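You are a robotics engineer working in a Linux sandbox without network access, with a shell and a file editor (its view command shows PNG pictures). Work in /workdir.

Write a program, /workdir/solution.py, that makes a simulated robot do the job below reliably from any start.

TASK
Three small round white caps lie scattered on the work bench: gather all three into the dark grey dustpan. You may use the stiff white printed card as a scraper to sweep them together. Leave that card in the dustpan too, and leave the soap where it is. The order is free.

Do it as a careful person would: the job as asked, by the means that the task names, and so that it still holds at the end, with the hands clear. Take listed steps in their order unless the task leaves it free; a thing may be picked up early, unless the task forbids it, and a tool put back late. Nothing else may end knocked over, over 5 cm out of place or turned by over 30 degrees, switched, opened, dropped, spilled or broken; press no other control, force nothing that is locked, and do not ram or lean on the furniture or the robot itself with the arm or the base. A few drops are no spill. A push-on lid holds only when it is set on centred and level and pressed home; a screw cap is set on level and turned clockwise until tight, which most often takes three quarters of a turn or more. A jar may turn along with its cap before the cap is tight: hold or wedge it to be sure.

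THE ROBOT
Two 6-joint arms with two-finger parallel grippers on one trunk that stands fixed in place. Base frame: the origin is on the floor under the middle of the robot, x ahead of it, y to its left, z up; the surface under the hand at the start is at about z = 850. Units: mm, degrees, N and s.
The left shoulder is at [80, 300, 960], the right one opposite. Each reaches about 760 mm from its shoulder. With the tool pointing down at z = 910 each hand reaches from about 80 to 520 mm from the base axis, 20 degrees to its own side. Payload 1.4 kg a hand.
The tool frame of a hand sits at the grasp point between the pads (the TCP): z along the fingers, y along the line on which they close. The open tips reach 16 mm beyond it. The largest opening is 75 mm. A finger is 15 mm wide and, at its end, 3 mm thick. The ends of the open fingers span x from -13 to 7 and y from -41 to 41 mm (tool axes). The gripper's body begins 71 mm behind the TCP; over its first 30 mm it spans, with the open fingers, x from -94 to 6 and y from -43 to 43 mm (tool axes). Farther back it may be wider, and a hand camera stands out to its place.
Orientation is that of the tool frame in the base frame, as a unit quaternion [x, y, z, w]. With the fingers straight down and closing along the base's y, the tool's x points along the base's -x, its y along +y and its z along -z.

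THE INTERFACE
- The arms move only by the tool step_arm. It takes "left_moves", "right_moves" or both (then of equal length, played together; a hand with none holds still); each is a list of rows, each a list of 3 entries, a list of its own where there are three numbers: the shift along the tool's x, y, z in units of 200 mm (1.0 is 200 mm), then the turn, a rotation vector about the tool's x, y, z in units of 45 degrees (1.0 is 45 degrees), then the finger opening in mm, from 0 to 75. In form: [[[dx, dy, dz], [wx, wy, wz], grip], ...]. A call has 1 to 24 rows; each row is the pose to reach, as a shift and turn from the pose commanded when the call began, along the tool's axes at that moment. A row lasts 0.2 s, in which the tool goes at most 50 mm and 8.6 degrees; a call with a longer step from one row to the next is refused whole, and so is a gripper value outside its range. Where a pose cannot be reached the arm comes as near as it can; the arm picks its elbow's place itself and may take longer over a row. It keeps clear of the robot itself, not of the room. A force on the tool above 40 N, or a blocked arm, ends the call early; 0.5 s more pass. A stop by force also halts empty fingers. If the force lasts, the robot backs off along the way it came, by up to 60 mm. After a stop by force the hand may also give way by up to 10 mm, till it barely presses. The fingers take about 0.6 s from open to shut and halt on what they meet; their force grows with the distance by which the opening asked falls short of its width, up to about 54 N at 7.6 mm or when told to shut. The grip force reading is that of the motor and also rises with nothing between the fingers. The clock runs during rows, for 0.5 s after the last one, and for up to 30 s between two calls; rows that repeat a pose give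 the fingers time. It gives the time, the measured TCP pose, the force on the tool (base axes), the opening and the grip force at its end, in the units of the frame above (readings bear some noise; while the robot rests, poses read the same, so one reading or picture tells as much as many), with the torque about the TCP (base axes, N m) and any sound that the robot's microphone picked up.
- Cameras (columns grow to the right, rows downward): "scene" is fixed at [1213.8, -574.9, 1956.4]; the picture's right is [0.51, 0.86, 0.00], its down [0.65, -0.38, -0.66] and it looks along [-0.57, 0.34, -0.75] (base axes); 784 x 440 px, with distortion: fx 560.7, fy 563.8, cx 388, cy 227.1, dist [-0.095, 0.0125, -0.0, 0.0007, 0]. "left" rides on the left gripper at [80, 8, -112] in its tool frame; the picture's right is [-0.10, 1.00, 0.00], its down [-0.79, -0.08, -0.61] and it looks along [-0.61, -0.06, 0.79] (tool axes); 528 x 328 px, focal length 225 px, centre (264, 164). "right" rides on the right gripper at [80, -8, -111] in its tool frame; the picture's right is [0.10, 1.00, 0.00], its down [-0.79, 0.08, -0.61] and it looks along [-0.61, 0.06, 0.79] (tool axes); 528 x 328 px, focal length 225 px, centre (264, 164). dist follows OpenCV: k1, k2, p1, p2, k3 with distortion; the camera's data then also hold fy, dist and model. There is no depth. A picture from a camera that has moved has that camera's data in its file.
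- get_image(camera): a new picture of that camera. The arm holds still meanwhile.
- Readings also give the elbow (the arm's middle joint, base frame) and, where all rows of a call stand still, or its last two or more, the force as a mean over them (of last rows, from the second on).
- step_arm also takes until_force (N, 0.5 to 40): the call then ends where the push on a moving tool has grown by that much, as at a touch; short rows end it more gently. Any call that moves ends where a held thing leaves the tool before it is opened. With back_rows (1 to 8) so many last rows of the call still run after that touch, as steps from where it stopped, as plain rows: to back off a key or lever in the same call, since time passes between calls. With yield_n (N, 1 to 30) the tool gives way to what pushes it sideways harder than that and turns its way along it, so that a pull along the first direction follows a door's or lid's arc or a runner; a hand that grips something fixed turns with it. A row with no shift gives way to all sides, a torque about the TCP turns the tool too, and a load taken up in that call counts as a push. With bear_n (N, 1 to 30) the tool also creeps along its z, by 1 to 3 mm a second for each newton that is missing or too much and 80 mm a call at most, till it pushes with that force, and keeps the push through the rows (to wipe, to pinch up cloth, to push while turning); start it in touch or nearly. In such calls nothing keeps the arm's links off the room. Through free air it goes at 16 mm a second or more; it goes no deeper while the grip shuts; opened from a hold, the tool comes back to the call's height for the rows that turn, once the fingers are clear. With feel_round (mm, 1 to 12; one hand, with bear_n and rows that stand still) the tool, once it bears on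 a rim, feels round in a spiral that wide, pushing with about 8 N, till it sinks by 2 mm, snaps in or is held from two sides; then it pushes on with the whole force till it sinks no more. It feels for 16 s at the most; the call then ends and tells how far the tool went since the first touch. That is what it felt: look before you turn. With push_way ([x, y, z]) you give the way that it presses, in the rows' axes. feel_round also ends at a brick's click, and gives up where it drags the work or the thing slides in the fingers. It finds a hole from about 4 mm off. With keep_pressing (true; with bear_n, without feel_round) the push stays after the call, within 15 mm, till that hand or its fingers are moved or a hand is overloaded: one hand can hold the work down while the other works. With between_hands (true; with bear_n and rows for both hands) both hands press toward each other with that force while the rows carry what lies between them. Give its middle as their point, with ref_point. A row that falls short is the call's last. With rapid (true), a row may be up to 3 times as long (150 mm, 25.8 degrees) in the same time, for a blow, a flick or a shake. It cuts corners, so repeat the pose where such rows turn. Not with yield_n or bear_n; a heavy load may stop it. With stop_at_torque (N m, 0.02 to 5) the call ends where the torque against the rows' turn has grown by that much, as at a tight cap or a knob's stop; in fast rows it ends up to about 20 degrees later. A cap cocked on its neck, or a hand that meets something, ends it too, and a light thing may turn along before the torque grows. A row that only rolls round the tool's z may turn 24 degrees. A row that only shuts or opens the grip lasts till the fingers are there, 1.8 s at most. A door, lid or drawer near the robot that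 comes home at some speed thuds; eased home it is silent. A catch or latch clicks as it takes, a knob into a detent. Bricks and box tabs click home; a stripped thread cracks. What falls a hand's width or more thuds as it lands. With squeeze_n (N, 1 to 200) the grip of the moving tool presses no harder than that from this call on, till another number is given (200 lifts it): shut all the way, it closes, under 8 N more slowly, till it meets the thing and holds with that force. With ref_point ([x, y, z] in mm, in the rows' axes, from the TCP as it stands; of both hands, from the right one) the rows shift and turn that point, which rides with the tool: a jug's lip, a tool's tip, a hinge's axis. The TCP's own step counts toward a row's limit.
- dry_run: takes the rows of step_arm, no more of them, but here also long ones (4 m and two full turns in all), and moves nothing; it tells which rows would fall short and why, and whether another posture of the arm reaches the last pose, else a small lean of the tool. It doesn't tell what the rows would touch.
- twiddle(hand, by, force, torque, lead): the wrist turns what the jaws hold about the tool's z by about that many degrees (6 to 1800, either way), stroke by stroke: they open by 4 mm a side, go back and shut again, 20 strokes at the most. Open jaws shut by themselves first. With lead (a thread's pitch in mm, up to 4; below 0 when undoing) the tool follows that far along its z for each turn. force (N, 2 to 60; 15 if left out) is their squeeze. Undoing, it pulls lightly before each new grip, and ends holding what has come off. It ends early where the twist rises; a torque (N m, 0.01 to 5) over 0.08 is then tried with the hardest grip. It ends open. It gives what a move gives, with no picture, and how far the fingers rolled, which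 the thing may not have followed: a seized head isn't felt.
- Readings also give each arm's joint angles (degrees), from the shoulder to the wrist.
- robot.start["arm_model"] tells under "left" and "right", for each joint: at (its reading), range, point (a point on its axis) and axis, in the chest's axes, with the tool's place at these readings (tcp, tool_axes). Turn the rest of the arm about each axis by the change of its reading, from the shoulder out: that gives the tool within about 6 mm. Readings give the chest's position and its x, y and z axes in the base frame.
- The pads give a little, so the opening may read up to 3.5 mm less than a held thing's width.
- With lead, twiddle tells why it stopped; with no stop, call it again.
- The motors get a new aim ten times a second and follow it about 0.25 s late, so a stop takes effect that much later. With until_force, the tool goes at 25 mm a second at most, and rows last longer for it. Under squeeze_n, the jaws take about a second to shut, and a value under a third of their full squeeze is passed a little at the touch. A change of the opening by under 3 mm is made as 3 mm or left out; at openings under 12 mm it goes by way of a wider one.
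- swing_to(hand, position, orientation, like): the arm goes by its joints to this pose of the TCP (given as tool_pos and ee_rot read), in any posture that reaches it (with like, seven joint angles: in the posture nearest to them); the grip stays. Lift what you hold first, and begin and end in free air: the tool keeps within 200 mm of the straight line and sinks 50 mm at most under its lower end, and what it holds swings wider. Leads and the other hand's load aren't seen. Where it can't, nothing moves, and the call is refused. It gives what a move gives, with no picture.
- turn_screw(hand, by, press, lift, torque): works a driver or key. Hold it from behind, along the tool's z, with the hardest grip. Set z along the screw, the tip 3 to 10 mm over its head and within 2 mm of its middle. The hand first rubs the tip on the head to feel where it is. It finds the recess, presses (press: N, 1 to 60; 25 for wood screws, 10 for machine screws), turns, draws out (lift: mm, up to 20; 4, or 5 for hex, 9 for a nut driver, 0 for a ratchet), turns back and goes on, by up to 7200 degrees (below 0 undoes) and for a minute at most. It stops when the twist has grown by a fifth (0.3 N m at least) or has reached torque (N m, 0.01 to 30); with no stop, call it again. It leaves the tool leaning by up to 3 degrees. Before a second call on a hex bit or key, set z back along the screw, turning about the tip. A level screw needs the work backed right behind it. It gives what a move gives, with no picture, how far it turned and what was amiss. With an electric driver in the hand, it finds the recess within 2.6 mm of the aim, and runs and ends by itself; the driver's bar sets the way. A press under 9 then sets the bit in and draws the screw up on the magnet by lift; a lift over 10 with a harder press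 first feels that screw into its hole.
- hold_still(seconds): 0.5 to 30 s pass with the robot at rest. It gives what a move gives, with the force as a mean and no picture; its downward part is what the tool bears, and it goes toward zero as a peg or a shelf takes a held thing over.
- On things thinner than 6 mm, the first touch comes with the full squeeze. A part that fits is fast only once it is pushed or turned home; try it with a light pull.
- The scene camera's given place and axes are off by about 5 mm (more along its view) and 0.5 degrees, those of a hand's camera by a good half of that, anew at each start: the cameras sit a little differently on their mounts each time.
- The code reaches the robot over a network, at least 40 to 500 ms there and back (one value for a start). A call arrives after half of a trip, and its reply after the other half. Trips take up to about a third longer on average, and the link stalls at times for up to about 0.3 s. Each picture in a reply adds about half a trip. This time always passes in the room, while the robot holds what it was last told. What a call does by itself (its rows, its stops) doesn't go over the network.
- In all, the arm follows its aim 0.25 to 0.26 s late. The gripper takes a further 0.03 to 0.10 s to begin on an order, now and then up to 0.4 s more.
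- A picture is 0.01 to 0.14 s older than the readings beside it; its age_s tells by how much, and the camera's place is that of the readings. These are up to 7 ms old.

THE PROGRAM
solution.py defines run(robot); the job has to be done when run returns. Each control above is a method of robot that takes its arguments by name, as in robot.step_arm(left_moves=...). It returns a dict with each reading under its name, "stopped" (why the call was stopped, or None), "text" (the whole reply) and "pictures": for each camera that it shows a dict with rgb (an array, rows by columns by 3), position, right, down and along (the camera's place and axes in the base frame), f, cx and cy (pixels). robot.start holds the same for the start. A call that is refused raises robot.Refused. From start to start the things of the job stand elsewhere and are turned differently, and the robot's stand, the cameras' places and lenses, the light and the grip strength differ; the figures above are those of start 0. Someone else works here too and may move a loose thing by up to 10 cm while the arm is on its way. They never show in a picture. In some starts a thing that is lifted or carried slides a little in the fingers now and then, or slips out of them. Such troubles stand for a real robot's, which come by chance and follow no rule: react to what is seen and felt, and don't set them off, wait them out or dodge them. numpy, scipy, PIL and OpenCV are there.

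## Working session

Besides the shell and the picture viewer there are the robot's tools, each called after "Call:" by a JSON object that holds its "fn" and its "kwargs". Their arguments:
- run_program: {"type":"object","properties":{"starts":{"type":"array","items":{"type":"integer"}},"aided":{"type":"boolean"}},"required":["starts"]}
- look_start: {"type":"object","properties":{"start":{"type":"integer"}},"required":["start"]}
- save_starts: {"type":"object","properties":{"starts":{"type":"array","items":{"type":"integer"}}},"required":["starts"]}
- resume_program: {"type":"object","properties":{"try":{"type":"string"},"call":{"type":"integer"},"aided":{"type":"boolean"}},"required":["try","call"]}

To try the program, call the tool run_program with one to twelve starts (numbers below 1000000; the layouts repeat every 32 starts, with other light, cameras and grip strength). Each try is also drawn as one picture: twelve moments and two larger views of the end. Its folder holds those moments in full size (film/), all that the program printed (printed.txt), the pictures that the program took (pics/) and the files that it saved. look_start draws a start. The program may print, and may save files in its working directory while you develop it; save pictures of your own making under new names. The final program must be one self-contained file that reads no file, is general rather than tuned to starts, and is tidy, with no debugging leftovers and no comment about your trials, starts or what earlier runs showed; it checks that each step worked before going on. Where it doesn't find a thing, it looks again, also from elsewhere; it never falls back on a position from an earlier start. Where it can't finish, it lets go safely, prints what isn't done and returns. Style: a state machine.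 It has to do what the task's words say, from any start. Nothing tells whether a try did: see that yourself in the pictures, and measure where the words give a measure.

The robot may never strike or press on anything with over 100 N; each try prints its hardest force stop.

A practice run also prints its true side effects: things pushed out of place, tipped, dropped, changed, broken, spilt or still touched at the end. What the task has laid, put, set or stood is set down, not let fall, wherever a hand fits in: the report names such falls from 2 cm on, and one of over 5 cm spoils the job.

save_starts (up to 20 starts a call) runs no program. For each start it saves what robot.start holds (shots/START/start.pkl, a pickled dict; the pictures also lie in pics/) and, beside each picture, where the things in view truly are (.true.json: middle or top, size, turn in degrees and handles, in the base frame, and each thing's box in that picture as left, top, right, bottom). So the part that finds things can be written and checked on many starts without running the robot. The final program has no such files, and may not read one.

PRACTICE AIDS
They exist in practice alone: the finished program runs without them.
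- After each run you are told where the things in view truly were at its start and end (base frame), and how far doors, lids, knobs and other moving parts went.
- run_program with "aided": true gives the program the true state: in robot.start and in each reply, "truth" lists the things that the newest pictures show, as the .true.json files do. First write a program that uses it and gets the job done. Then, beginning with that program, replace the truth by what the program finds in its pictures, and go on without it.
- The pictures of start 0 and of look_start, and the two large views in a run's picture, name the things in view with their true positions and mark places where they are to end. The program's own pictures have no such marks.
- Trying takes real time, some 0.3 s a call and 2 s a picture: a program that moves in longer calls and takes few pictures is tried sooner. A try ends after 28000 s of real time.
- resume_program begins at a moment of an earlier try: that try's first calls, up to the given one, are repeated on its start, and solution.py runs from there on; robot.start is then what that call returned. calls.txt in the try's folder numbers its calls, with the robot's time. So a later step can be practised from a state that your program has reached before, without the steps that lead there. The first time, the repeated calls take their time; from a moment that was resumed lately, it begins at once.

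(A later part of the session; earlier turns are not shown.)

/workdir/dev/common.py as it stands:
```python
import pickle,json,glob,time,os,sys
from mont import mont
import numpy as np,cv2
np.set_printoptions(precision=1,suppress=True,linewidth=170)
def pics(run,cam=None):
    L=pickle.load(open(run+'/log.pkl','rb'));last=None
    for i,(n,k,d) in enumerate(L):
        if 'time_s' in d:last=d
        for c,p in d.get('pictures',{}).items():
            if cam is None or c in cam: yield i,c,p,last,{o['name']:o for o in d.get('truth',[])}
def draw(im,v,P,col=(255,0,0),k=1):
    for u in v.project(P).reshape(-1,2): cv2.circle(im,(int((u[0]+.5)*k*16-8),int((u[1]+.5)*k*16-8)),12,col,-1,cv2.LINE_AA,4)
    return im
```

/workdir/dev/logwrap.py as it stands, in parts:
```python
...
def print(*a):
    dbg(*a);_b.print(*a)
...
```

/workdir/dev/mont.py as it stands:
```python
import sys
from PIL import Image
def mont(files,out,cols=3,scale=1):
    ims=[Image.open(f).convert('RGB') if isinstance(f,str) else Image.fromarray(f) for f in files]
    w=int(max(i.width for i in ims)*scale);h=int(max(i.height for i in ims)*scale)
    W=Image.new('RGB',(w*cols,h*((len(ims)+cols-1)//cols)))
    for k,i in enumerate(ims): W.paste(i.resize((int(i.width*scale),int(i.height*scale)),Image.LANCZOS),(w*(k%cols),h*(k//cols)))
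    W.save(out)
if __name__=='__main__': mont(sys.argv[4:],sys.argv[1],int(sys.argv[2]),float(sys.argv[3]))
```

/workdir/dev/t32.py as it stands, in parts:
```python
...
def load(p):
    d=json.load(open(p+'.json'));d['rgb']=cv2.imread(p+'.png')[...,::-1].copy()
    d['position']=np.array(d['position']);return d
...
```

```bash
cd /workdir/dev; cat p4_job.py
```

```text
# ---------------------------------------------------------------- the job

PAN_SURE, SURE, REMEMBERED, LIKELY, CHANCE = 0.72, 0.6, 0.58, 0.35, 0.3
LOOKOUTS = [np.array([x, y, BENCH]) for y in (-330, -40, 250) for x in (400, 570)]
MOST_SETBACKS, MOST_SEARCHES, MOST_STEPS = 10, 2, 200


def in_pan(pan, point):
    x, y, _ = pan.to_local(point)
    return PAN_BACK < x < PAN_LIP and abs(y) < PAN_SIDE


class Job:
    """A state machine: each state is a method that returns the next one. Places are in the scene camera's frame."""

    def __init__(self, robot):
        self.robot = robot
        self.left, self.right = Arm(robot, "left"), Arm(robot, "right")
        self.arm = self.right
        self.view = self.pan_view = self.survey = self.pan = self.card = self.laid = None
        self.front = np.inf
        # [score, foot] of what may be caps; where caps were set down; where a close look found none.
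        self.finds, self.stowed, self.relayed, self.misses = [], [], [], []
        # Places that a hand has looked at from above; tool poses at which something went wrong.
        self.looked, self.snags = [], []
        # The load ("card" or "cap"), its pose in the tool, how it was taken, and the way it has come (as read).
        self.load, self.held, self.how, self.way = None, None, None, []
        self.setbacks = self.searches = 0

    def run(self):
        state = self.prepare
        for _ in range(MOST_STEPS):
            if state is None or self.setbacks > MOST_SETBACKS:
                break
            dbg('STATE', state.__name__)
            try:
                state = state()
            except (Interrupted, self.robot.Refused) as reason:
                print(f"{state.__name__}: {reason}")
                self.setbacks += 1
                state = self.recover
        self.finish()

    # ------------------------------------------------------------ what is known

    def scene(self):
        view = View(self.robot.get_image(camera="scene")["pictures"]["scene"])
        view.wipe(view.open, self.left.solids() + self.right.solids(), 1)
        return view

    def take_in(self, view, centre, half):
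        """Adds what a view shows round `centre` to what is known."""
        if self.pan is None:
            score, pan = find_pan(view, centre, half)
            dbg(f'pan {score:.2f}', pan and pan.p, pan and pan.yaw)
            if score > PAN_SURE:
                self.pan = pan
                self.card = self.card_seen(self.view, WORK_MIDDLE, WORK_HALF)
        if self.pan is not None and self.card is None and view is not self.view:
            self.card = self.card_seen(view, centre, half)
        found = find_caps(view, centre, half)
        dbg('caps', [(round(float(s), 2), f[:2].round().tolist()) for s, f in found if s > .3])
        self.add_finds((score - 0.15 * sum(apart(foot, miss) < 20 for miss in self.misses), foot)
                       for score, foot in found)

    def card_seen(self, view, centre, half):
        """The card's pose as a view shows it, or None. Once it lies in the pan, caps may hide some of it."""
        if self.laid is not None:
            score, card = view.fit(CARD_EDGES, self.pan @ self.laid, LEVEL, (2, 1.5))
            dbg(f'card again {score:.2f}', card.p, card.yaw)
            if score > LIKELY:
                return card
        score, card = find_card(view, centre + PAN_FLOOR / 2 * UP, half)
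        if card is not None and not in_pan(self.pan, card.p):
            raised = find_card(view, centre + SOAP_H * UP, half)
            if raised[0] > score - 0.2 and soap_shows(view, raised[1]):
                score, card = raised
        dbg(f'card {score:.2f}', card and card.p, card and card.yaw)
        if score < 0.5:
            return None
        if in_pan(self.pan, card.p):
            self.laid = self.pan.inverse() @ card
        return card

    def add_finds(self, found):
        """Finds from different views at one place make each other surer."""
        earlier = list(self.finds)
        for score, foot in found:
            if score > LIKELY:
                same = min(earlier, key=lambda find: apart(find[1], foot), default=None)
                if same is not None and apart(same[1], foot) < 35:
                    same[0] += (1 - same[0]) * (score - CHANCE) / (1 - CHANCE)
                    earlier = [find for find in earlier if find is not same]
                else:
                    self.finds.append([score, foot])

    def caps(self, inside):
        """Feet of the caps in or outside the pan."""
        return [foot for score, foot in ranked(self.finds)[:CAPS] if score >= SURE and in_pan(self.pan, foot) == inside]

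    def caps_in_pan(self):
        return self.caps(True) + [self.pan.to_world(local) for local in self.stowed]

    def lookouts(self):
        """Places that are still to be looked at from above: doubtful finds first."""
        doubts = [foot for score, foot in ranked(self.finds)[:CAPS + 1] if score < SURE]
        return [place for place in doubts + LOOKOUTS if all(apart(place, other) > 35 for other in self.looked)]

    def card_on_soap(self):
        return self.card is not None and self.card.p[2] > BENCH + SOAP_H / 2

    def obstacles(self, but=None):
        solids = [self.pan.to_world(s) for s in PAN_SOLIDS]
        solids += [CAP_SOLID + foot for foot in self.caps(False) + self.caps_in_pan() if foot is not but]
        if self.card_on_soap() and self.card is not but:
            solids += [self.card.to_world(s) for s in (CARD_SOLID, SOAP_SOLID)]
        return Obstacles(np.vstack([surface(solids, 7), self.survey.clutter]), self.snags)

    def pan_has_moved(self, view):
        if self.pan_view is None:
            return False
        return share_kept(PAN_EDGES, self.pan, self.pan_view, self.without_load(view)) < 0.72

    def without_load(self, view):
        if self.load == "card":
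            view = view.shifted(0)
            view.open = view.open.copy()
            view.wipe(view.open, [(self.arm.pose @ self.held).to_world(CARD_SOLID) - self.arm.offset], 6)
        return view

    def pan_spots(self):
        """(cost, foot) of places for a cap: well inside the pan, off the card, and with room for the other caps."""
        feet = self.pan.to_world(grid([-5, 0, PAN_FLOOR], (51, 85), 17).reshape(-1, 3))
        others = np.reshape(self.caps_in_pan(), (-1, 3))
        gap = apart(feet[:, None], others).min(1, initial=np.inf) - 2 * CAP_R
        feet, gap = feet[gap > 10], gap[gap > 10]
        if not len(feet):
            raise Interrupted("no room is left in the dustpan")
        x, y, _ = self.pan.to_local(feet).T
        cost = crowding(gap) + crowding(np.minimum(PAN_LIP - 14 - x, PAN_SIDE - np.abs(y)) - CAP_R)
        cost += 0.3 * crowding(x - PAN_BACK - CAP_OPEN / 2 - CAP_R)
        if self.card is not None:
            off_card = (np.abs(self.card.to_local(feet)[:, :2]) - CARD_HALF).max(1) - CAP_R
            cost += 0.8 * crowding(np.maximum(off_card + 12, 0))
        cost = with_followers(cost, crowding(apart(feet[:, None], feet) - 2 * CAP_R), CAPS - 1 - len(self.caps(True)))
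        return [(cost[i] - cost.min(), feet[i]) for i in np.argsort(cost)[:25]]

    def relay_spots(self, foot):
        """(cost, foot) of free places on the bench that both arms reach."""
        places, free = self.survey.places[::3, ::3].reshape(-1, 3), self.survey.free[::3, ::3].ravel()
        stretch = np.maximum(apart(places, self.right.pivots[0]), apart(places, self.left.pivots[0]))
        cost = 0.15 * np.maximum(stretch - 470, 0) + 0.6 * np.maximum(52 - free, 0) + 0.02 * apart(places, foot)
        return [(cost[i], places[i]) for i in np.argsort(cost + 1e3 * (free < 30))[:12] if free[i] >= 30]

    # ------------------------------------------------------------ shared moves

    def use(self, arm):
        (self.left if arm is self.right else self.right).park()
        self.arm = arm
        return arm

    def carry(self, route):
        route = [pose.shifted(self.arm.offset) for pose in route]
        self.way += trace([self.arm.aim] + route, 25)
        self.arm.move(route[0], step=12)
        self.arm.move(*route[1:], step=25)

    def go_back(self, height):
        """Takes the load back the way that it came, to `height` above where it was taken."""
        here = int(np.argmin([np.linalg.norm(pose.p - self.arm.pose.p) for pose in self.way]))
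        above = self.way[0].shifted(height * UP)
        self.arm.move(*[pose for pose in self.way[here:0:-1] if apart(pose.p, above.p) > 5 or pose.p[2] > above.p[2]],
                      above, step=25)
        self.way = [self.way[0], above]

    def lower(self, rest, press):
        """Sets the load down, and checks that the hand has got there."""
        arm = self.arm
        rest = rest.shifted(arm.offset)
        arm.move(Pose([*rest.p[:2], arm.aim.p[2]], rest.R), rest.shifted(18 * UP), step=12)
        arm.reach(rest.shifted(-press * UP), step=6)
        dbg('down', arm.pose.p - rest.p, 'width', arm.width)
        if apart(arm.pose.p, rest.p) > 14 or arm.pose.p[2] > rest.p[2] + 14:
            raise Interrupted("something is in the way")

    def let_go(self, opening):
        arm, load, self.load = self.arm, self.load, None
        arm.set_grip(*np.arange(opening, arm.width + 4, -7)[::-1])
        if load == "card":
            arm.move(arm.aim.shifted(-30 * arm.aim.R[:, 2] * (1, 1, 0) + 4 * UP), step=6)
        else:
            arm.move(arm.aim.backed(20).shifted(16 * UP), arm.aim.backed(70).shifted(16 * UP), step=15)

    def card_in_hand(self, view):
        """Score of the card in the fingers, and by how much the scene camera sees it off its place there."""
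        expected = (self.arm.pose @ self.held).shifted(-self.arm.offset)
        score, seen = view.fit(CARD_EDGES, expected, (15, 15, 1, 2, 2, 6), (10, 6, 3, 1.5), least=0.5)
        dbg(f'held {score:.2f}', seen.p - expected.p, np.degrees(rotation_vector(seen.R @ expected.R.T)))
        return score, seen.p - expected.p

    def align_with_pan(self):
        """Takes the offset anew above the pan, for it changes with the arm's posture."""
        view = self.arm.look()
        foot = self.arm.pose.to_world(self.held.p)
        view.wipe(view.open, [CAP_SOLID + foot], 3)
        offset = self.arm.offset
        score, off = find_pan_close(view.shifted(-offset), foot - offset, self.pan, self.card, self.caps(True))
        dbg(f'align {score:.2f}', off)
        if score > SURE:
            self.arm.offset = offset + off * (1, 1, 0)

    def still_holds(self):
        if self.load == "card":
            view = self.scene()
            lying = best_of(find_card(view, WORK_MIDDLE + z * UP, WORK_HALF) for z in (0, SOAP_H))[0]
            return lying < 0.5 or self.card_in_hand(view)[0] > lying - 0.2
        self.arm.set_grip(0, 0)
        return self.arm.width > CAP_H / 2

    # ------------------------------------------------------------ states

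    def prepare(self):
        for arm in (self.right, self.left):
            self.arm = arm
            arm.park()
            arm.calibrate()
            dbg('mount', arm.mount_error)
        return self.look_round

    def look_round(self):
        for arm in (self.right, self.left):
            arm.park()
        self.view = self.pan_view = self.scene()
        self.pan, self.card, self.finds, self.looked = None, None, [], []
        self.take_in(self.view, WORK_MIDDLE, WORK_HALF)
        stowed = [] if self.pan is None else [self.pan.to_world(local) for local in self.stowed]
        self.add_finds((REMEMBERED, foot) for foot in stowed + self.relayed)
        return self.decide

    def search(self):
        if not self.lookouts():
            self.searches += 1
            return self.look_round if self.searches < MOST_SEARCHES else None
        target = self.lookouts()[0]
        self.looked.append(target)
        arm = self.use(self.right if target[1] < 20 else self.left)
        self.take_in(arm.overlook(target), target * (1, 1, 0) + BENCH * UP, (200, 300))
        return self.decide

    def decide(self):
        if self.pan is None or (self.card is None and self.lookouts()):
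            return self.search
        loose = self.caps(False)
        known = [self.pan.to_world(s) for s in (PAN_HULL, PAN_SOLIDS[2])] + [CAP_SOLID + foot for foot in loose]
        if self.card_on_soap():
            known += [self.card.to_world(s) for s in (CARD_SOLID, SOAP_SOLID)]
        self.front = min([self.front, self.pan.p[0]] + [foot[0] - 5 for foot in loose])
        self.survey = Survey(self.view, known, self.front)
        if self.card_on_soap():
            return self.take_card
        if loose:
            return self.take_cap
        return self.search if len(self.caps(True)) < CAPS or self.card is None else None

    def take_card(self):
        arm = self.use(self.right)
        how = self.how = plan_card_grasp(arm, self.obstacles(but=self.card), self.card)
        dbg('how', how)
        card = self.card.shifted(arm.offset)

        def sight(half):
            score, seen = find_card_close(arm.look(), card, half)
            dbg(f'sight {score:.2f}', seen.p, np.degrees(rotation_vector(seen.R @ self.card.R.T)), 'err', arm.pose.to_local(card_grasp(seen, *how).p))
            if score < 0.6:
                raise Interrupted("the card is not where it was")
            return seen

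        arm.go_over(card_stations(card_grasp(card, *how))[0], 75)
        card = sight(48)
        if arm.shifts_offset(card.p, self.card.p):
            return self.look_round
        arm.move(card_stations(card_grasp(card, *how))[1], grip=CARD_OPEN)
        card = sight(16)
        grasp = card_grasp(card, *how)
        arm.reach(grasp.shifted(-20 * grasp.R[:, 2] * (1, 1, 0)), step=10)
        for attempt in range(5):
            arm.reach(grasp, step=6, run_up=12 * (attempt > 0))
            card = sight(8)
            grasp = card_grasp(card, *how)
            error = np.abs(arm.pose.to_local(grasp.p))
            if (error < (15, 7, 3)).all():
                break
        if (error > (25, 10, 6)).any():
            raise Interrupted("the fingers do not get to the card")
        arm.shifts_offset(card.p, self.card.p)
        self.load, self.held, self.way = "card", pinched(arm.pose.inverse() @ card), [arm.pose]
        arm.set_grip(30, 22, 14, 6, 0, 0, squeeze_n=200)
        arm.move(arm.aim.shifted(50 * UP), step=10)
        kept = share_kept(CARD_EDGES, self.card, self.view, self.scene())
        dbg(f'left behind {kept:.2f}')
        if kept > 0.8:
            self.load = None
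            raise Interrupted("the card has stayed on the soap")
        return self.lay_card

    def lay_card(self):
        arm = self.arm
        if self.pan_has_moved(self.scene()):
            return self.follow_pan
        obstacles = self.obstacles()
        rest = plan_card_rest(arm, obstacles, self.pan, self.caps_in_pan(), self.held, self.how[-1])
        dbg('rest', self.pan.to_local(rest.p), rest.R[:, 2], 'held', self.held.p)
        hand = Hand(0, self.held.to_world(surface([CARD_SOLID])))
        self.carry(plan_route(arm, obstacles, hand, arm.aim.shifted(-arm.offset), rest, (55, 75, 95)))
        view = self.scene()
        if self.pan_has_moved(view):
            return self.follow_pan
        score, off = self.card_in_hand(view)
        if score > SURE:
            arm.offset = arm.offset - off * (1, 1, 0)
        elif not self.still_holds():
            raise Interrupted("the card is not in the fingers")
        self.lower(rest, 2)
        self.let_go(CARD_RELEASE)
        return self.look_round

    def take_cap(self):
        foot = min(self.caps(False), key=lambda foot: apart(foot, self.right.pivots[0]))
        obstacles = self.obstacles(but=foot)
        direct = plan_cap(self.right, obstacles, foot, self.pan_spots())
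        relayed = plan_cap(self.left, obstacles, foot, self.relay_spots(foot))
        near = apart(foot, self.right.pivots[0]) < 560
        arm = self.use(self.right if direct[0] < np.inf and (near or direct[0] < relayed[0] + 5) else self.left)
        cost, heading, tilt = direct if arm is self.right else relayed
        dbg('plan', arm.side, np.array(direct, float), np.array(relayed, float))
        if cost == np.inf:
            self.misses.append(foot)
            raise Interrupted("a cap is out of reach")

        heights = []

        def sight(near, half, depth):
            view = arm.look()
            score, found = find_cap_close(view, near, half, depth)
            if score < 0.4:
                self.misses.append(foot)
                raise Interrupted("no cap where one seemed to be")
            heights.append(found[2])
            dbg(f'sight {score:.2f}', found, 'err', arm.pose.to_local(cap_grasp(at_height(view, found, np.median(heights)), heading, tilt).p))
            return at_height(view, found, np.median(heights[-3:])) if len(heights) > 2 else found

        arm.go_over(cap_grasp(foot + arm.offset, heading, tilt).backed(CAP_HOVER), CAP_OPEN)
        seen = sight(foot + arm.offset, 50, 25)
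        if arm.shifts_offset(seen, foot):
            return self.look_round
        arm.move(cap_grasp(seen, heading, tilt).backed(36), step=15)
        seen = sight(seen, 20, 15)
        for attempt in range(4):
            arm.reach(cap_grasp(seen, heading, tilt), step=8, run_up=20 * (attempt > 0))
            seen = sight(seen, 12, 8)
            error = np.abs((cap_grasp(seen, heading, tilt).p - arm.pose.p) @ yawed(heading))
            if (error < (4, 8, 3.5)).all():
                break
        if (error > (8, 13, 8)).any():
            raise Interrupted("the fingers do not get to the cap")
        arm.shifts_offset(seen, foot)
        # A hand that friction holds short of its command creeps on while the fingers shut, so the lead is taken out.
        ahead = yawed(heading)[:, 0]
        arm.move(arm.aim.shifted(ahead * (ahead @ (cap_grasp(seen, heading, tilt).p - arm.aim.p) - 1)))
        arm.set_grip(0, 0, squeeze_n=25)
        dbg('width', arm.width, 'rest', arm.pose.to_local(cap_grasp(seen, heading, tilt).p))
        if abs(arm.width - 2 * CAP_R) > 6:
            raise Interrupted("the cap is not between the fingers")
        self.load, self.held = "cap", Pose(arm.pose.to_local(seen) * (1, 0, 1))
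        self.how, self.way = (foot, tilt), [arm.pose]
        self.relayed = [place for place in self.relayed if apart(place, foot) > 35]
        self.finds = [find for find in self.finds if find[1] is not foot]
        return self.set_cap

    def set_cap(self):
        arm, (origin, tilt) = self.arm, self.how
        stowing = arm is self.right
        if stowing and self.pan_has_moved(self.scene()):
            return self.follow_pan
        obstacles = self.obstacles()
        spots = self.pan_spots() if stowing else self.relay_spots(origin)
        place = plan_cap_pose(arm, obstacles, spots, tilt, CAP_RELEASE)[1]
        if place is None:
            raise Interrupted("no place for the cap is within reach")
        foot, R = place[0], tool_axes(place[1], tilt)
        rest = Pose(foot - R @ self.held.p, R)
        hand = Hand(2 * CAP_R, self.held.p + surface([CAP_SOLID]) @ R)
        gates = self.pan.to_world([(PAN_FRONT + 20, y, 0) for y in (-70, 0, 70)]) if stowing else ()
        route = plan_route(arm, obstacles, hand, arm.pose.shifted(-arm.offset), rest, (26, 48, 70, 90), gates)
        dbg('spot', foot, self.pan.to_local(foot), place[1], 'lift', route[2].p[2] - rest.p[2])
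        self.carry(route)
        if stowing and self.pan_has_moved(self.scene()):
            return self.follow_pan
        if arm.width < CAP_H / 2:
            raise Interrupted("the cap has slipped out")
        if stowing:
            self.align_with_pan()
        self.lower(rest, 3)
        self.let_go(CAP_RELEASE)
        dbg('set %.2f' % (_s := find_cap_close(arm.look(), foot + arm.offset, 20, 13))[0], _s[1] - foot - arm.offset, 'offset', arm.offset)
        if find_cap_close(arm.look(), foot + arm.offset, 20, 13)[0] > 0.4:
            self.misses = [miss for miss in self.misses if apart(miss, foot) > 40]
            if stowing:
                self.stowed.append(self.pan.to_local(foot))
            else:
                self.relayed.append(foot)
        return self.look_round

    def follow_pan(self):
        """Takes the load out of the way and finds the pan anew, with what lies in it."""
        self.go_back(35)
        view = self.without_load(self.scene())
        score, pan = find_pan(view, self.pan.p, 260)
        dbg(f'follow {score:.2f}', pan and pan.p - self.pan.p, pan and pan.yaw - self.pan.yaw)
        if score < PAN_SURE or apart(pan.p, self.pan.p) > 140 or abs(wrapped(pan.yaw - self.pan.yaw)) > 60:
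            raise Interrupted("the dustpan is not where it was")
        change = pan @ self.pan.inverse()
        self.finds = [[score, change.to_world(foot) if in_pan(self.pan, foot) else foot] for score, foot in self.finds]
        if self.card is not None and in_pan(self.pan, self.card.p):
            self.card = change @ self.card
        self.pan, self.pan_view = pan, view if apart(pan.p, self.pan.p) > 8 else None
        return self.lay_card if self.load == "card" else self.set_cap

    def recover(self):
        arm = self.arm
        self.snags.append(arm.aim.shifted(-arm.offset))
        if self.load and self.still_holds():
            return self.put_back
        self.load = None
        if arm.aim.p[2] < BENCH + 90:
            arm.set_grip(*[arm.grip or CAP_RELEASE] * 3)
            arm.move(arm.aim.backed(45), step=12)
        return self.look_round

    def put_back(self):
        """Returns the load by the way that it came."""
        self.go_back(15)
        self.arm.reach(self.way[0], step=6)
        self.let_go(CARD_OPEN if self.load == "card" else CAP_RELEASE)
        return self.look_round

    def finish(self):
        try:
            if self.load:
                self.put_back()
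            for arm in (self.right, self.left):
                arm.park()
        except (Interrupted, self.robot.Refused) as reason:
            print(f"Not done: the hands are not clear ({reason}).")
        if self.pan is None:
            print("Not done: the dustpan was not found.")
            return
        missing = CAPS - len(self.caps(True))
        card_in = self.card is not None and in_pan(self.pan, self.card.p)
        if missing:
            print(f"Not done: {missing} of the caps not seen in the dustpan.")
        if not card_in:
            print("Not done: the card was not seen in the dustpan.")
        if card_in and not missing:
            print("Done: the three caps and the card lie in the dustpan.")


def run(robot):
    Job(robot).run()
```

```bash
cd /workdir/dev; cat t34.py; echo ----; cat logwrap.py; echo ----; cat ed.py; echo ---; ls ../runs | tail -12; python3 t34.py '../runs/028*' | head -30
```

```text
from prog import *
from common import *
import re,collections
c=collections.Counter();n_runs=0
for r in sorted(glob.glob(sys.argv[1]+'/log.pkl')):
    try:L=pickle.load(open(r,'rb'))
    except Exception as e:continue
    if len(L[0])!=3:continue
    n_runs+=1
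    for i,(n,k,d) in enumerate(L):
        if n in('step_arm','swing_to'):
            for key in d:
                if not re.match('left_|right_|chest|time_s|text|stopped|pictures',key):
                    c[key]+=1
                    if 'reach' in key:print(r[8:-8],i,n,key[:5],len(k.get(key.split()[0]+'_moves',[])),re.sub("the arm can't take that pose from this posture",'',str(d[key]))[:120])
print(n_runs,c)
----


import pickle as _pk, builtins as _b
np.set_printoptions(precision=1,suppress=True,linewidth=170)
_L=[None]
def dbg(*a):
    with open('dbg.txt','a') as f:_b.print(f'[{len(_L[0].log)-1}]',*a,file=f)
def print(*a):
    dbg(*a);_b.print(*a)
class _Log:
    def __init__(s,r):
        s._r=r;s.start=r.start;s.Refused=r.Refused;s.log=[('start',{},r.start)]
    def __getattr__(s,n):
        def f(**k):
            d=getattr(s._r,n)(**k);s.log.append((n,k,d));return d
        return f
_run=run
def run(robot):
    r=_L[0]=_Log(robot)
    try: _run(r)
    finally:
        def plain(x):
            if isinstance(x,Pose):return (x.p,x.R)
            if isinstance(x,View):return (x.picture,x.shift,x.open)
            return x
        _pk.dump([(n,k,{a:plain(b) for a,b in d.items()}) for n,k,d in r.log],open('log.pkl','wb'))
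----
def sub(f,old,new):
    s=open(f).read();assert s.count(old)==1,(f,old,s.count(old));open(f,'w').write(s.replace(old,new))
def between(f,a,b,new):
    s=open(f).read();i=s.index(a);j=s.index(b,i);open(f,'w').write(s[:i]+new+s[j:])
---
027_start133
027_start134
027_start135
027_start136
027_start137
027_start138
027_start139
027_start140
027_start141
028_start135
028_start136
028_start137
028_start137 76 step_arm right 8 row 5 (row 5: ; short by 12.0 mm and 0.0 degrees)
3 Counter({"right joints allow a turn about the tool's z of": 200, "left joints allow a turn about the tool's z of": 70, 'stops so far': 45, 'right hand out of reach, approached as far as the arm can': 1})
```

```bash
cd /workdir/dev; cat p1_vision.py p2_find.py
```

```text
# ---------------------------------------------------------------- seeing

class View:
    """A picture with its camera: projects points and measures how well outlines lie on its edges."""

    def __init__(self, picture, shift=np.zeros(3), blur=0.7):
        self.picture, self.shift = picture, shift
        axes = nearest_rotation([picture[k] for k in ("right", "down", "along")]).T
        self.camera = Pose(picture["position"] + shift, axes)
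        self.focal = np.array([picture["f"], picture.get("fy", picture["f"])])
        self.centre = np.array([picture["cx"], picture["cy"]]) - 0.5
        self.lens = picture.get("dist")
        self.colour = cv2.GaussianBlur(np.log(picture["rgb"][..., :3].astype(np.float32) + 15), (0, 0), blur)
        self.grey = self.colour.mean(2)
        self.gradient = np.dstack([cv2.Sobel(self.grey, -1, *d) for d in ((1, 0), (0, 1))]) / 8
        steep = np.linalg.norm(self.gradient, axis=2)
        self.noise = 0.006 + 1.5 * np.percentile(steep, 30)
        self.plain = (cv2.blur(steep, (3, 3)) < 2 * self.noise).astype(np.float32)
        self.open = np.zeros(self.grey.shape, np.float32)
        self.open[2:-2, 2:-2] = 1

    def blurred(self, blur):
        view = View(self.picture, self.shift, blur)
        view.open = self.open
        return view

    def shifted(self, by):
        view = View(self.picture, self.shift + by)
        view.open = self.open
        return view

    def project(self, points):
        local = self.camera.to_local(points)
        xy = np.clip(local[..., :2] / np.maximum(local[..., 2:], 1e-3), -1.5, 1.5)
        if self.lens is not None:
            k1, k2, p1, p2, k3 = self.lens
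            x, y = xy[..., 0], xy[..., 1]
            r = x * x + y * y
            gain = 1 + r * (k1 + r * (k2 + r * k3))
            xy = np.stack([x * gain + 2 * p1 * x * y + p2 * (r + 2 * x * x),
                           y * gain + p1 * (r + 2 * y * y) + 2 * p2 * x * y], -1)
        return xy * self.focal + self.centre

    @staticmethod
    def sample(image, pixels):
        flat = pixels.reshape(-1, 2).astype(np.float32)
        rows = np.resize(flat, (len(flat) // 256 + 1, 256, 2))
        values = cv2.remap(image, rows, None, cv2.INTER_LINEAR, borderMode=cv2.BORDER_CONSTANT)
        return values.reshape(-1, *image.shape[2:])[:len(flat)].reshape(pixels.shape[:-1] + image.shape[2:])

    def at(self, image, points):
        return self.sample(image, self.project(points))

    def wipe(self, image, solids, margin):
        """Sets an image to zero where the solids show, and `margin` pixels round them."""
        for solid in solids:
            hull = cv2.convexHull(np.round(self.project(solid.reshape(-1, 3))).astype(np.int32))
            cv2.fillConvexPoly(image, hull, 0)
            cv2.polylines(image, [hull], True, 0, 2 * margin + 1)

    def normals(self, points, tangents):
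        pixels = self.project(points)
        along = self.project(points + tangents) - pixels
        along /= np.linalg.norm(along, axis=-1, keepdims=True) + 1e-9
        return pixels, np.stack([along[..., 1], -along[..., 0]], -1)

    def agreement(self, points, tangents, signs):
        """How well (-1 to 1) each point of an outline lies on an edge, and whether it is in view."""
        pixels, normal = self.normals(points, tangents)
        gradient = self.sample(self.gradient, pixels)
        across, power = (gradient * normal).sum(-1), (gradient * gradient).sum(-1)
        agree = np.where(signs == 0, across ** 2, np.maximum(across * signs, 0) ** 2)
        return (agree - (power - across ** 2)) / (power + self.noise ** 2), self.sample(self.open, pixels)

    def match(self, points, tangents, signs, least=0.7):
        """Mean agreement of outlines; less where under `least` of one is in view."""
        agree, seen = self.agreement(points, tangents, signs)
        return (agree * seen).sum(-1) / np.maximum(seen.sum(-1), least * len(signs))

    def refine(self, model, spread, reaches):
        """Parameters, within about `spread` of zero, at which model(parameters) lies best on the edges."""
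        spread = np.array(spread, float)
        x = np.zeros(len(spread))
        for reach in reaches:
            points, tangents, signs = model(x)
            pixels, normal = self.normals(points, tangents)
            steps = np.arange(-reach, reach + 0.1, 0.25)
            line = pixels[:, None] + steps[:, None] * normal[:, None]
            seen = self.sample(self.open, line)
            across = (self.sample(self.gradient, line) * normal[:, None]).sum(-1) * seen
            strength = np.where(signs[:, None] == 0, np.abs(across), across * signs[:, None])
            strength = cv2.GaussianBlur(strength.astype(np.float32), (5, 1), 0)
            best = (strength * np.exp(-0.25 * (steps / reach) ** 2)).argmax(1)
            rows = np.arange(len(best))
            peak = np.maximum(strength[rows, best], 0)
            weight = peak / np.hypot(peak, 2 * self.noise) * (best > 0) * (best < len(steps) - 1)
            weight *= seen[:, len(steps) // 2] > 0.9
            edge, scale = line[rows, best], 0.4 * reach

            def misfit(y):
                error = ((self.project(model(y)[0]) - edge) * normal).sum(1) / scale
                return np.r_[weight * error / (1 + error ** 2) ** 0.35, y / spread]

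            x = least_squares(misfit, x, x_scale=spread, max_nfev=10).x
        return x

    def fit(self, edges, pose, spread, reaches, spacing=6.0, least=0.7):
        """Score and pose of an outline, refined within `spread` (mm along and degrees about the base axes)."""
        model = outline(edges, spacing)

        def moved(x):
            return Pose(pose.p + x[:3], turn(np.radians(x[3:])) @ pose.R)

        best = moved(self.refine(lambda x: placed(model, moved(x)), spread, reaches))
        return self.match(*placed(model, best), least), best


def peaks(score, spacing, count):
    """Indices of the highest separate peaks."""
    score = score.copy()
    for _ in range(count):
        index = np.unravel_index(score.argmax(), score.shape)
        if score[index] == -np.inf:
            return
        yield index
        score[tuple(slice(max(0, i - spacing), i + spacing + 1) for i in index)] = -np.inf


def ranked(fits):
    return sorted(fits, key=lambda fit: -fit[0])


def best_of(fits):
    return max(fits, key=lambda fit: fit[0], default=(-1.0, None))


def bench_look(view):
    """Brightness of the bench top in a view, and the pixels that show it bare."""
    places = grid([540, 0, BENCH], (140, 450), 10).reshape(-1, 3)
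    smooth = cv2.GaussianBlur(view.colour, (0, 0), 1.0)
    brightness = smooth.mean(2)
    tint = smooth - brightness[..., None]
    usable = places[view.at(view.plain * view.open, places) > 0.9]
    if len(usable) < 20:
        return np.median(brightness), 0 * view.open
    levels = view.at(brightness, usable)
    level = np.percentile(levels, 65, method="nearest")
    own_tint = np.median(view.at(tint, usable[np.abs(levels - level) < 0.15]), 0)
    alike = (np.linalg.norm(tint - own_tint, axis=2) < 0.045) & (brightness > level - 0.4) & (brightness < level + 0.16)
    return level, alike * view.plain * view.open


def cap_likeness(view, foot, count, up=UP):
    """How like a cap a place looks: by its outline, plain ground round it, and a top neither dark nor coloured."""
    round_it = foot + np.vstack([ring(34, 24, 8), ring(42, 24, 8)])
    round_it = round_it[view.at(view.open, round_it) > 0.9]
    if len(round_it) < 8:
        return -1.0
    top = view.at(view.colour, foot + ring(9, 8, CAP_H)).mean(0) - np.median(view.at(view.colour, round_it), 0)
    plain = view.at(view.plain, round_it).mean()
    faults = 0.6 * (0.6 - plain), -top.mean() - 0.15, 1.5 * (np.linalg.norm(top - top.mean()) - 0.18)
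    return view.match(*cap_outline(foot, view.camera.p, count, up)) - np.maximum(faults, 0).sum()


def find_caps(view, centre, half, count=8):
    """Scores and feet of what may be caps on the level of `centre`, best first."""
    feet = grid(centre, half, 2.5)
    score = np.array([view.match(*cap_outline(row, view.camera.p, 20)) for row in feet])
    found = ranked((cap_likeness(view, feet[index], 20), feet[index]) for index in peaks(score, 9, 3 * count))
    return [find for i, find in enumerate(found) if all(apart(find[1], foot) > 27 for _, foot in found[:i])][:count]


def fit_cap(view, foot):
    """Score and foot of a cap near `foot` in a close view, where its size tells its distance."""
    def axis(x):
        return turn(np.radians([x[3], x[4], 0])) @ UP

    def model(x):
        return cap_outline(foot + x[:3], view.camera.p, 64, axis(x))

    x = view.refine(model, (8, 8, 8, 2, 2), (4, 2.5, 1.5, 1.5))
    return cap_likeness(view, foot + x[:3], 64, axis(x)), foot + x[:3]


def find_cap_close(view, foot, half, depth):
    """Score and foot of the best cap within `half` sideways and `depth` in height of `foot`."""
    soft = view.blurred(1.3)
    guesses = [found for level in range(-(depth // 7), depth // 7 + 1)
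               for found in find_caps(soft, foot + 7 * level * UP, half, 1)]
    score, found = best_of(fit_cap(view, guess) for _, guess in ranked(guesses)[:3])
    return score, at_height(view, found, np.clip(found[2], foot[2] - depth, foot[2] + depth))


def at_height(view, foot, z):
    """Where a cap that shows at `foot` stands if its foot is at height z."""
    ray = foot + CAP_H * UP - view.camera.p
    return foot + ray / ray[2] * (z - foot[2])


def find_patches(view, centre, half, size, contrast, limit, count):
    """Level poses of rectangles of half-size `size` that differ by `contrast` from all their rims and pass `limit`."""
    step, rim = 4.0, 14.0
    places = grid(centre, half, step)
    grey, seen = view.at(view.grey, places), view.at(view.open, places)
    local = grid([0, 0, 0], np.hypot(*size) + rim + 8, step)

    def mean(part):
        kernel = (part / part.sum()).astype(np.float32)
        share = cv2.filter2D(seen, -1, kernel, borderType=cv2.BORDER_CONSTANT)
        return cv2.filter2D(grey * seen, -1, kernel, borderType=cv2.BORDER_CONSTANT) / (share + 1e-3), share

    yaws, scores = np.arange(0, 180, 5), []
    for yaw in yaws:
        x, y, _ = np.moveaxis(local @ yawed(yaw), -1, 0)
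        inner, share = mean((np.abs(x) < size[0] - 2) & (np.abs(y) < size[1] - 2))
        steps = []
        for a, b, la, lb in ((x, y, *size), (-x, y, *size), (y, x, *size[::-1]), (-y, x, *size[::-1])):
            outer, part = mean((a > la + 2) & (a < la + rim) & (np.abs(b) < lb))
            steps.append(np.where(part > 0.3, np.tanh((inner - outer) / contrast), 0.3))
        score = np.mean(steps, 0) + 0.5 * np.min(steps, 0) + np.minimum((inner - limit) / contrast, 0)
        scores.append(np.where(share > 0.35, score, -np.inf))
    scores = np.array(scores)
    return [Pose(places[i, j], yawed(yaws[scores[:, i, j].argmax()])) for i, j in peaks(scores.max(0), 6, count)]


LEVEL = (30, 30, 0.3, 0.05, 0.05, 10)


def best_poses(view, edges, poses, spacing, count):
    """(score, pose) of those poses, `spacing` apart in the list, at which an outline lies best on the edges."""
    model = outline(edges, 10)
    points, tangents, _ = zip(*(placed(model, pose) for pose in poses))
    score = view.match(np.array(points), np.array(tangents), model[2], 0.6)
    return [(score[index], poses[index[0]]) for index in peaks(score, spacing, count)]


def find_card(view, centre, half):
    """Score and pose of the card on the level of `centre`: a patch brighter than the bench."""
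    soft, guesses = view.blurred(1.2), []
    for patch in find_patches(view, centre, half, CARD_HALF, 0.12, bench_look(view)[0] + 0.08, 4):
        poses = [patch @ Pose(shift, yawed(skew))
                 for skew in range(-24, 25, 6) for shift in grid(0, 16, 4).reshape(-1, 3)]
        guesses += best_poses(soft, CARD_EDGES, poses, 0, 1)
    return best_of(view.fit(CARD_EDGES, guess, LEVEL, (3, 2, 1.5)) for _, guess in guesses)


def soap_shows(view, card):
    """Whether something stands where the soap box would be under the card."""
    shown = view.open.copy()
    view.wipe(shown, [card.to_world(CARD_SOLID)], 2)
    points = card.to_world(surface([SOAP_SOLID * (0.85, 0.7, 0.9)], 5))
    points = points[view.at(shown, points) > 0.9]
    return len(points) < 10 or view.at(bench_look(view)[1], points).mean() < 0.3


def pan_likeness(view, pose):
    """How like the dustpan a pose looks: by its outline, and by a grey floor behind the lip and bench before it."""
    def brightness(x):
        points = pose.to_world(grid([x, 0, 0], (12, 100), 6).reshape(-1, 3))
        points = points[view.at(view.open, points) > 0.9]
        return np.median(view.at(view.grey, points)) if len(points) > 20 else np.nan

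    step = np.nan_to_num(brightness(PAN_FRONT + 25) - brightness(PAN_LIP - 25))
    return view.match(*placed(outline(PAN_EDGES, 10), pose), 0.6) + np.clip(step, -0.15, 0.15)


def find_pan(view, centre, half):
    """Score and pose of the dustpan. Its dark lip may run on into other dark things, so it is slid along each find."""
    size = np.array([(PAN_FRONT - PAN_LIP) / 2, PAN_SIDE])
    soft, guesses = view.blurred(1.5), []
    for lip in find_patches(view, centre, half, size, -0.5, bench_look(view)[0] - 0.7, 6):
        for yaw in (0, 180):
            poses = [lip @ Pose([0, slide, 0], yawed(yaw + skew)) @ Pose([shift - (PAN_FRONT + PAN_LIP) / 2, 0, 0])
                     for slide in range(-120, 121, 8) for skew in range(-6, 7, 3) for shift in (-6, 0, 6)]
            guesses += best_poses(soft, PAN_EDGES, poses, 45, 2)
    fits = [view.fit(PAN_EDGES, guess, LEVEL, (6, 4, 3, 2, 1.5), 10)[1] for _, guess in ranked(guesses)[:6]]
    return best_of((pan_likeness(view, pose), pose) for pose in fits if pose.p[0] > WORK_MIDDLE[0] - WORK_HALF[0])


def share_kept(edges, pose, before, now):
    """Share of an outline that still shows where it did in an earlier view of that camera; NaN where it is hidden."""
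    model = placed(outline(edges, 5), pose)
    (agreed, was_seen), (agrees, is_seen) = before.agreement(*model), now.agreement(*model)
    usable = (agreed > 0.5) & (was_seen * is_seen > 0.9)
    return np.mean(agrees[usable] > 0.3) if usable.sum() > 0.2 * len(usable) else np.nan


def soap_edges(eye):
    """Edges of the soap box under the card, in the card's frame, that show from `eye`."""
    x, y = SOAP_HALF
    feet = np.array([(-x, -y, -SOAP_H), (x, -y, -SOAP_H), (x, y, -SOAP_H), (-x, y, -SOAP_H)])
    shown = [np.cross(feet[(i + 1) % 4] - feet[i], eye - feet[i])[2] < 0 for i in range(4)]
    edges = []
    for i, foot in enumerate(feet):
        if shown[i]:
            edges.append((foot, feet[(i + 1) % 4], -1))
        if shown[i] != shown[i - 1]:
            reach = np.min((CARD_HALF - SOAP_HALF) / np.maximum(np.abs(eye - foot)[:2], 1e-6))
            top = SOAP_H - 4 - 1.5 * reach * max(eye[2], 0)
            if top > 12:
                edges.append((foot, foot + top * UP, 1 if shown[i] else -1))
    return edges


def find_card_close(view, card, half):
    """Score and pose of the card on the soap box within `half` of `card`, in a hand's view."""
    card_model = outline(CARD_EDGES, 4)
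    soap_model = outline(soap_edges(card.to_local(view.camera.p)), 4)

    def model(pose, slip=np.zeros(3)):
        parts = placed(card_model, pose), placed(soap_model, pose @ Pose([slip[0], slip[1], 0], yawed(slip[2])))
        return [np.concatenate(both) for both in zip(*parts)]

    steps = np.arange(-half, half + 0.1, 4.0)
    shifts = np.stack(np.meshgrid(steps, steps, steps[np.abs(steps) <= 20], indexing="ij"), -1)
    points, tangents, signs = (part[::3] for part in model(card))
    soft = view.blurred(2.5)
    score = np.array([soft.match(points + plane[..., None, :], tangents, signs) for plane in shifts])
    fits = []
    for index in peaks(score, 2, 4):
        def moved(x):
            return Pose(card.p + shifts[index] + x[:3], turn(np.radians(x[3:6])) @ card.R)

        x = view.refine(lambda x: model(moved(x), x[6:]), (8, 8, 8, 3, 3, 3, 1, 1, 1), (8, 5, 3, 1.5, 1.5))
        fits.append((view.match(*model(moved(x), x[6:])), moved(x)))
    return best_of(fits)


def find_pan_close(view, pivot, pan, card, feet):
    """Score of the pan with its contents in a hand's view, and by how much they show off their places at `pivot`."""
    outlines = [placed(outline(edges, spacing), pose)
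                for edges, spacing, pose in ((PAN_EDGES, 8, pan), (CARD_EDGES, 6, card)) if pose is not None]

    def model(x):
        change = Pose(pivot + x[:3], turn(np.radians(x[3:]))) @ Pose(-pivot)
        parts = [placed(part, change) for part in outlines]
        parts += [cap_outline(change.to_world(foot), view.camera.p, 48, change.R[:, 2]) for foot in feet]
        return [np.concatenate(each) for each in zip(*parts)]

    shifts = np.stack([grid(z * UP, 32, 4) for z in (-7, 0, 7)])
    soft, fits = view.blurred(2.5), []
    for skew in (-4 * UP, 4 * UP):
        points, tangents, signs = model(np.r_[0, 0, 0, skew])
        score = np.array([soft.match(points + plane[..., None, :], tangents, signs, 0.3) for plane in shifts])
        for index in peaks(score, 2, 3):
            guess = np.r_[shifts[index], skew]
            x = guess + view.refine(lambda x: model(guess + x), (8, 8, 5, 3, 3, 3), (12, 8, 5, 3, 1.5, 1.5))
            fits.append((view.match(*model(x), 0.3), x[:3]))
    return best_of(fits)
```

```bash
cd /workdir/dev; cat > t36.py <<'E'
from prog import *
from common import *
L=pickle.load(open('../runs/028_start137/log.pkl','rb'))
for i in range(72,82):
    n,k,d=L[i]
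    print(i,n,{a:(np.round([r[0] for r in b],3)*200).round(1).tolist() if 'moves' in a else b for a,b in k.items()})
    if n=='step_arm':
        print('   ',d['right_tool_pos'],d['stopped'])
    if i==76: print(d['text'])
E
python3 t36.py; cat ../runs/028_start137/dbg.txt | sed -n 1,80p
```

```text
72 get_image {'camera': 'right'}
73 step_arm {'right_moves': [[5.6, -0.0, -2.0], [5.6, -0.0, -2.0]]}
    [378.1, 145.9, 872.7] None
74 step_arm {'right_moves': [[0.0, 0.0, 0.0], [0.0, 0.0, 0.0]], 'squeeze_n': 25}
    [374.8, 145.7, 871.7] None
75 get_image {'camera': 'scene'}
76 step_arm {'right_moves': [[-4.4, 0.4, -10.8], [-8.6, 0.8, -21.6], [-13.0, 1.2, -32.4], [-17.2, 1.6, -43.0], [-21.6, 2.0, -53.8], [-25.8, 2.4, -64.6], [-30.2, 2.8, -75.4], [-30.2, 2.8, -75.4]]}
    [374.4, 143.9, 910.5] None
time_s: 113.6
left_tool_pos: [164.0, 482.2, 999.4]
left_ee_rot: [-0.497, 0.868, 0.0, -0.005]
left_ft_force: [1.1, 1.9, 1.3]
left_torque: [0.0, 0.05, -0.03]
left_gripper_width: 74.9
left_gripper_force: 0.1
left_joint angles: [-60.0, -3.4, 0.0, 103.6, 80.4, 90.3, -0.4]
left_elbow: [61.8, 304.0, 1224.0]
right_tool_pos: [374.4, 143.9, 910.5]
right_ee_rot: [-0.446, 0.876, 0.087, 0.159]
right_ft_force: [0.1, 0.3, -0.8]
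right_torque: [-0.1, 0.02, -0.03]
right_gripper_width: 31.8
right_gripper_force: 25.4
right_joint angles: [54.5, 68.3, 0.0, 13.8, 77.1, 89.6, 0.6]
right_elbow: [213.9, -83.9, 1057.9]
right hand out of reach, approached as far as the arm can: row 5 (row 5: the arm can't take that pose from this posture; short by 12.0 mm and 0.0 degrees)
right joints allow a turn about the tool's z of: [20.0, -20.0]
chest position: [-0.0, -0.1, 960.2]
chest axes: [[1.0, 0.0, 0.0], [0.0, 1.0, 0.0], [0.0, 0.0, 1.0]]
77 step_arm {'right_moves': [[21.4, -9.0, -8.4], [42.8, -18.0, -16.8], [64.0, -27.2, -25.2], [85.4, -36.2, -33.6], [106.8, -45.2, -42.0], [128.2, -54.2, -50.4], [149.6, -63.4, -58.8], [170.8, -72.4, -67.2], [192.2, -81.4, -75.6], [209.8, -97.2, -82.6], [227.6, -112.8, -89.6], [245.2, -128.6, -96.8], [262.8, -144.4, -103.8], [280.4, -160.2, -110.8], [298.0, -175.8, -117.8], [315.6, -191.6, -125.0], [333.4, -207.4, -132.0], [351.0, -223.0, -139.0], [351.0, -223.0, -139.0]]}
    [335.8, -289.3, 914.8] None
78 get_image {'camera': 'scene'}
79 step_arm {'right_moves': [[0.0, 0.0, 0.0], [9.4, 22.6, -3.4], [18.6, 45.2, -6.8], [28.0, 67.8, -10.2], [37.4, 90.4, -13.6], [46.6, 113.0, -17.0], [56.0, 135.4, -20.4], [65.4, 158.0, -23.8], [74.6, 180.6, -27.2], [84.0, 203.2, -30.6], [86.2, 227.8, -31.4], [88.4, 252.4, -32.2], [90.8, 276.8, -33.0], [93.0, 301.4, -33.8], [95.2, 326.0, -34.6], [97.6, 350.6, -35.4], [99.8, 375.0, -36.4], [102.0, 399.6, -37.2], [104.4, 424.2, -38.0], [110.8, 423.4, -18.8], [117.6, 424.2, -1.4], [117.6, 424.2, -1.4]]}
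    [376.4, 141.9, 872.4] None
80 get_image {'camera': 'scene'}
81 get_image {'camera': 'scene'}
[0] STATE prepare
[3] mount [ 2.2 -0.4 -5.7]
[6] mount [-0.3  0.3 -2.5]
[6] STATE look_round
[7] pan 0.00 None None
[7] caps [(0.89, [378.0, 138.0]), (0.88, [358.0, 18.0]), (0.77, [508.0, 168.0]), (0.4, [228.0, 332.0]), (0.38, [278.0, 328.0]), (0.37, [625.0, 142.0]), (0.36, [618.0, 12.0])]
[7] STATE decide
[7] STATE search
[7] search: a pose is out of reach
[7] STATE recover
[7] STATE look_round
[8] pan 0.00 None None
[8] caps [(0.89, [378.0, 138.0]), (0.88, [358.0, 18.0]), (0.76, [508.0, 168.0]), (0.41, [228.0, 332.0]), (0.39, [275.0, 330.0]), (0.38, [275.0, -122.0]), (0.37, [625.0, 142.0]), (0.35, [618.0, 12.0])]
[8] STATE decide
[8] STATE search
[8] search: a pose is out of reach
[8] STATE recover
[8] STATE look_round
[9] pan 1.06 [ 421.9 -279.4  849.9] -95.58584529696282
[9] card 0.98 [498.2  26.5 914.1] 89.71594334471513
[9] caps [(0.9, [378.0, 138.0]), (0.88, [358.0, 18.0]), (0.77, [508.0, 168.0]), (0.39, [625.0, 142.0]), (0.38, [278.0, 330.0]), (0.37, [228.0, 332.0]), (0.35, [618.0, 12.0]), (0.31, [702.0, 8.0])]
[9] STATE decide
[9] STATE take_card
[9] how (3, 0, 6, -90)
[12] sight 0.87 [497.7  33.9 911.2] [1.4 0.5 0.6] err [-5.6 19.1 96.2]
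[14] sight 0.88 [499.   31.3 914.4] [1.1 0.  0.6] err [ 6.6 -3.6 46.1]
[17] sight 0.85 [498.9  29.9 916.3] [ 1.  -0.3  0.5] err [ 2.5 -1.1 -1.2]
[20] left behind 0.20
[20] STATE lay_card
[21] rest [20.4 28.2 58. ] [ 0.7 -0.1 -0.7] held [-3.4  0.  41. ]
[24] held 0.95 [-1.3 -0.8  0.2] [-1.5 -0.5 -0.4]
[26] down [1.6 0.6 0.9] width 0.0
[28] STATE look_round
[31] pan 0.00 None None
[31] caps [(0.9, [378.0, 138.0]), (0.88, [358.0, 18.0]), (0.76, [508.0, 168.0]), (0.4, [625.0, 142.0]), (0.39, [228.0, 332.0]), (0.38, [278.0, 330.0]), (0.38, [272.0, -122.0]), (0.37, [502.0, -248.0])]
[31] STATE decide
[31] STATE search
[34] pan 0.37 [763.1 531.7 850. ] -83.54895776833304
[34] caps [(0.39, [630.0, 232.0]), (0.37, [692.0, 150.0]), (0.36, [625.0, 265.0]), (0.35, [662.0, -158.0]), (0.34, [648.0, 145.0]), (0.34, [702.0, 85.0]), (0.34, [672.0, 282.0]), (0.33, [815.0, 240.0])]
[34] STATE decide
[34] STATE search
[38] pan 0.95 [ 428.9 -270.7  849.7] -94.8479219905509
[38] card 0.92 [ 472.4 -304.9  852. ] 84.71429901456798
[38] caps [(0.33, [465.0, -248.0]), (0.31, [485.0, -340.0]), (0.31, [462.0, -282.0])]
[38] STATE decide
[38] STATE take_cap
[38] plan right [ 0.  46.9 20. ] [  2.3 -43.5  20. ]
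[41] sight 0.83 [359.1  27.9 848.8] err [ -0.9   2.7 102.9]
[43] sight 0.84 [358.3  26.9 850. ] err [ 3.   0.3 40.3]
[45] sight 0.68 [361.1  27.4 847.2] err [ 1.8 -1.8  0.7]
[47] width 31.8 rest [ 0.9 -1.7 -0.6]
[47] STATE set_cap
[48] spot [ 409.5 -298.2  853.7] [ 29. -17.   4.] 0.31534666709511155 lift 70.0
[52] align 0.63 [  5.8 -15.3   1.1]
[54] down [ 1.1  0.5 -1.6] width 31.8
[57] set 0.78 [ 3.5  3.3 -2.6] offset [ 7.9 -7.1 -1.2]
[58] STATE look_round
[61] pan 0.98 [ 421.9 -279.4  849.9] -95.57097907889155
[61] card again 0.73 [ 471.2 -308.3  852.3] 84.2061308905489
[61] caps [(0.89, [378.0, 138.0]), (0.82, [410.0, -315.0]), (0.77, [508.0, 168.0]), (0.41, [502.0, -248.0]), (0.4, [228.0, 332.0]), (0.39, [625.0, 142.0]), (0.38, [278.0, 330.0]), (0.34, [618.0, 12.0])]
[61] STATE decide
[61] STATE take_cap
[61] plan right [ 2.4 54.  20. ] [  1.9 -27.1  20. ]
[64] sight 0.78 [379.5 148.2 850.8] err [-8.3 13.7 98.7]
[66] sight 0.77 [377.2 147.4 852. ] err [ 3.1  2.  39.3]
[68] sight 0.63 [378.6 146.6 851.3] err [ 2.6 -1.2  5.1]
[70] sight 0.69 [378.8 145.9 851.6] err [-6.2 -1.3  0.9]
[72] sight 0.69 [378.7 144.8 852.4] err [ 3.  -1.3 -2.3]
[74] width 31.8 rest [ 1.  -3.6 -1.9]
[74] STATE set_cap
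[75] spot [ 334.5 -300.   853.9] [ 29. -85.   4.] -19.983892632842174 lift 70.0
[78] STATE follow_pan
[80] follow 0.95 [ 20.9 -90.    0. ] 20.662167304237855
[80] STATE set_cap
[81] spot [ 368.3 -419.6  854. ] [ 29. -85.   4.] -1.175956734819227 lift 70.0
[85] STATE follow_pan
[88] follow 0.94 [ 36.9 -77.9   0. ] 23.483077364309246
[88] STATE set_cap
[89] spot [ 439.5 -451.3  854. ] [-22. -34.   4.] -41.72222928951758 lift 26.0
[93] STATE follow_pan
```

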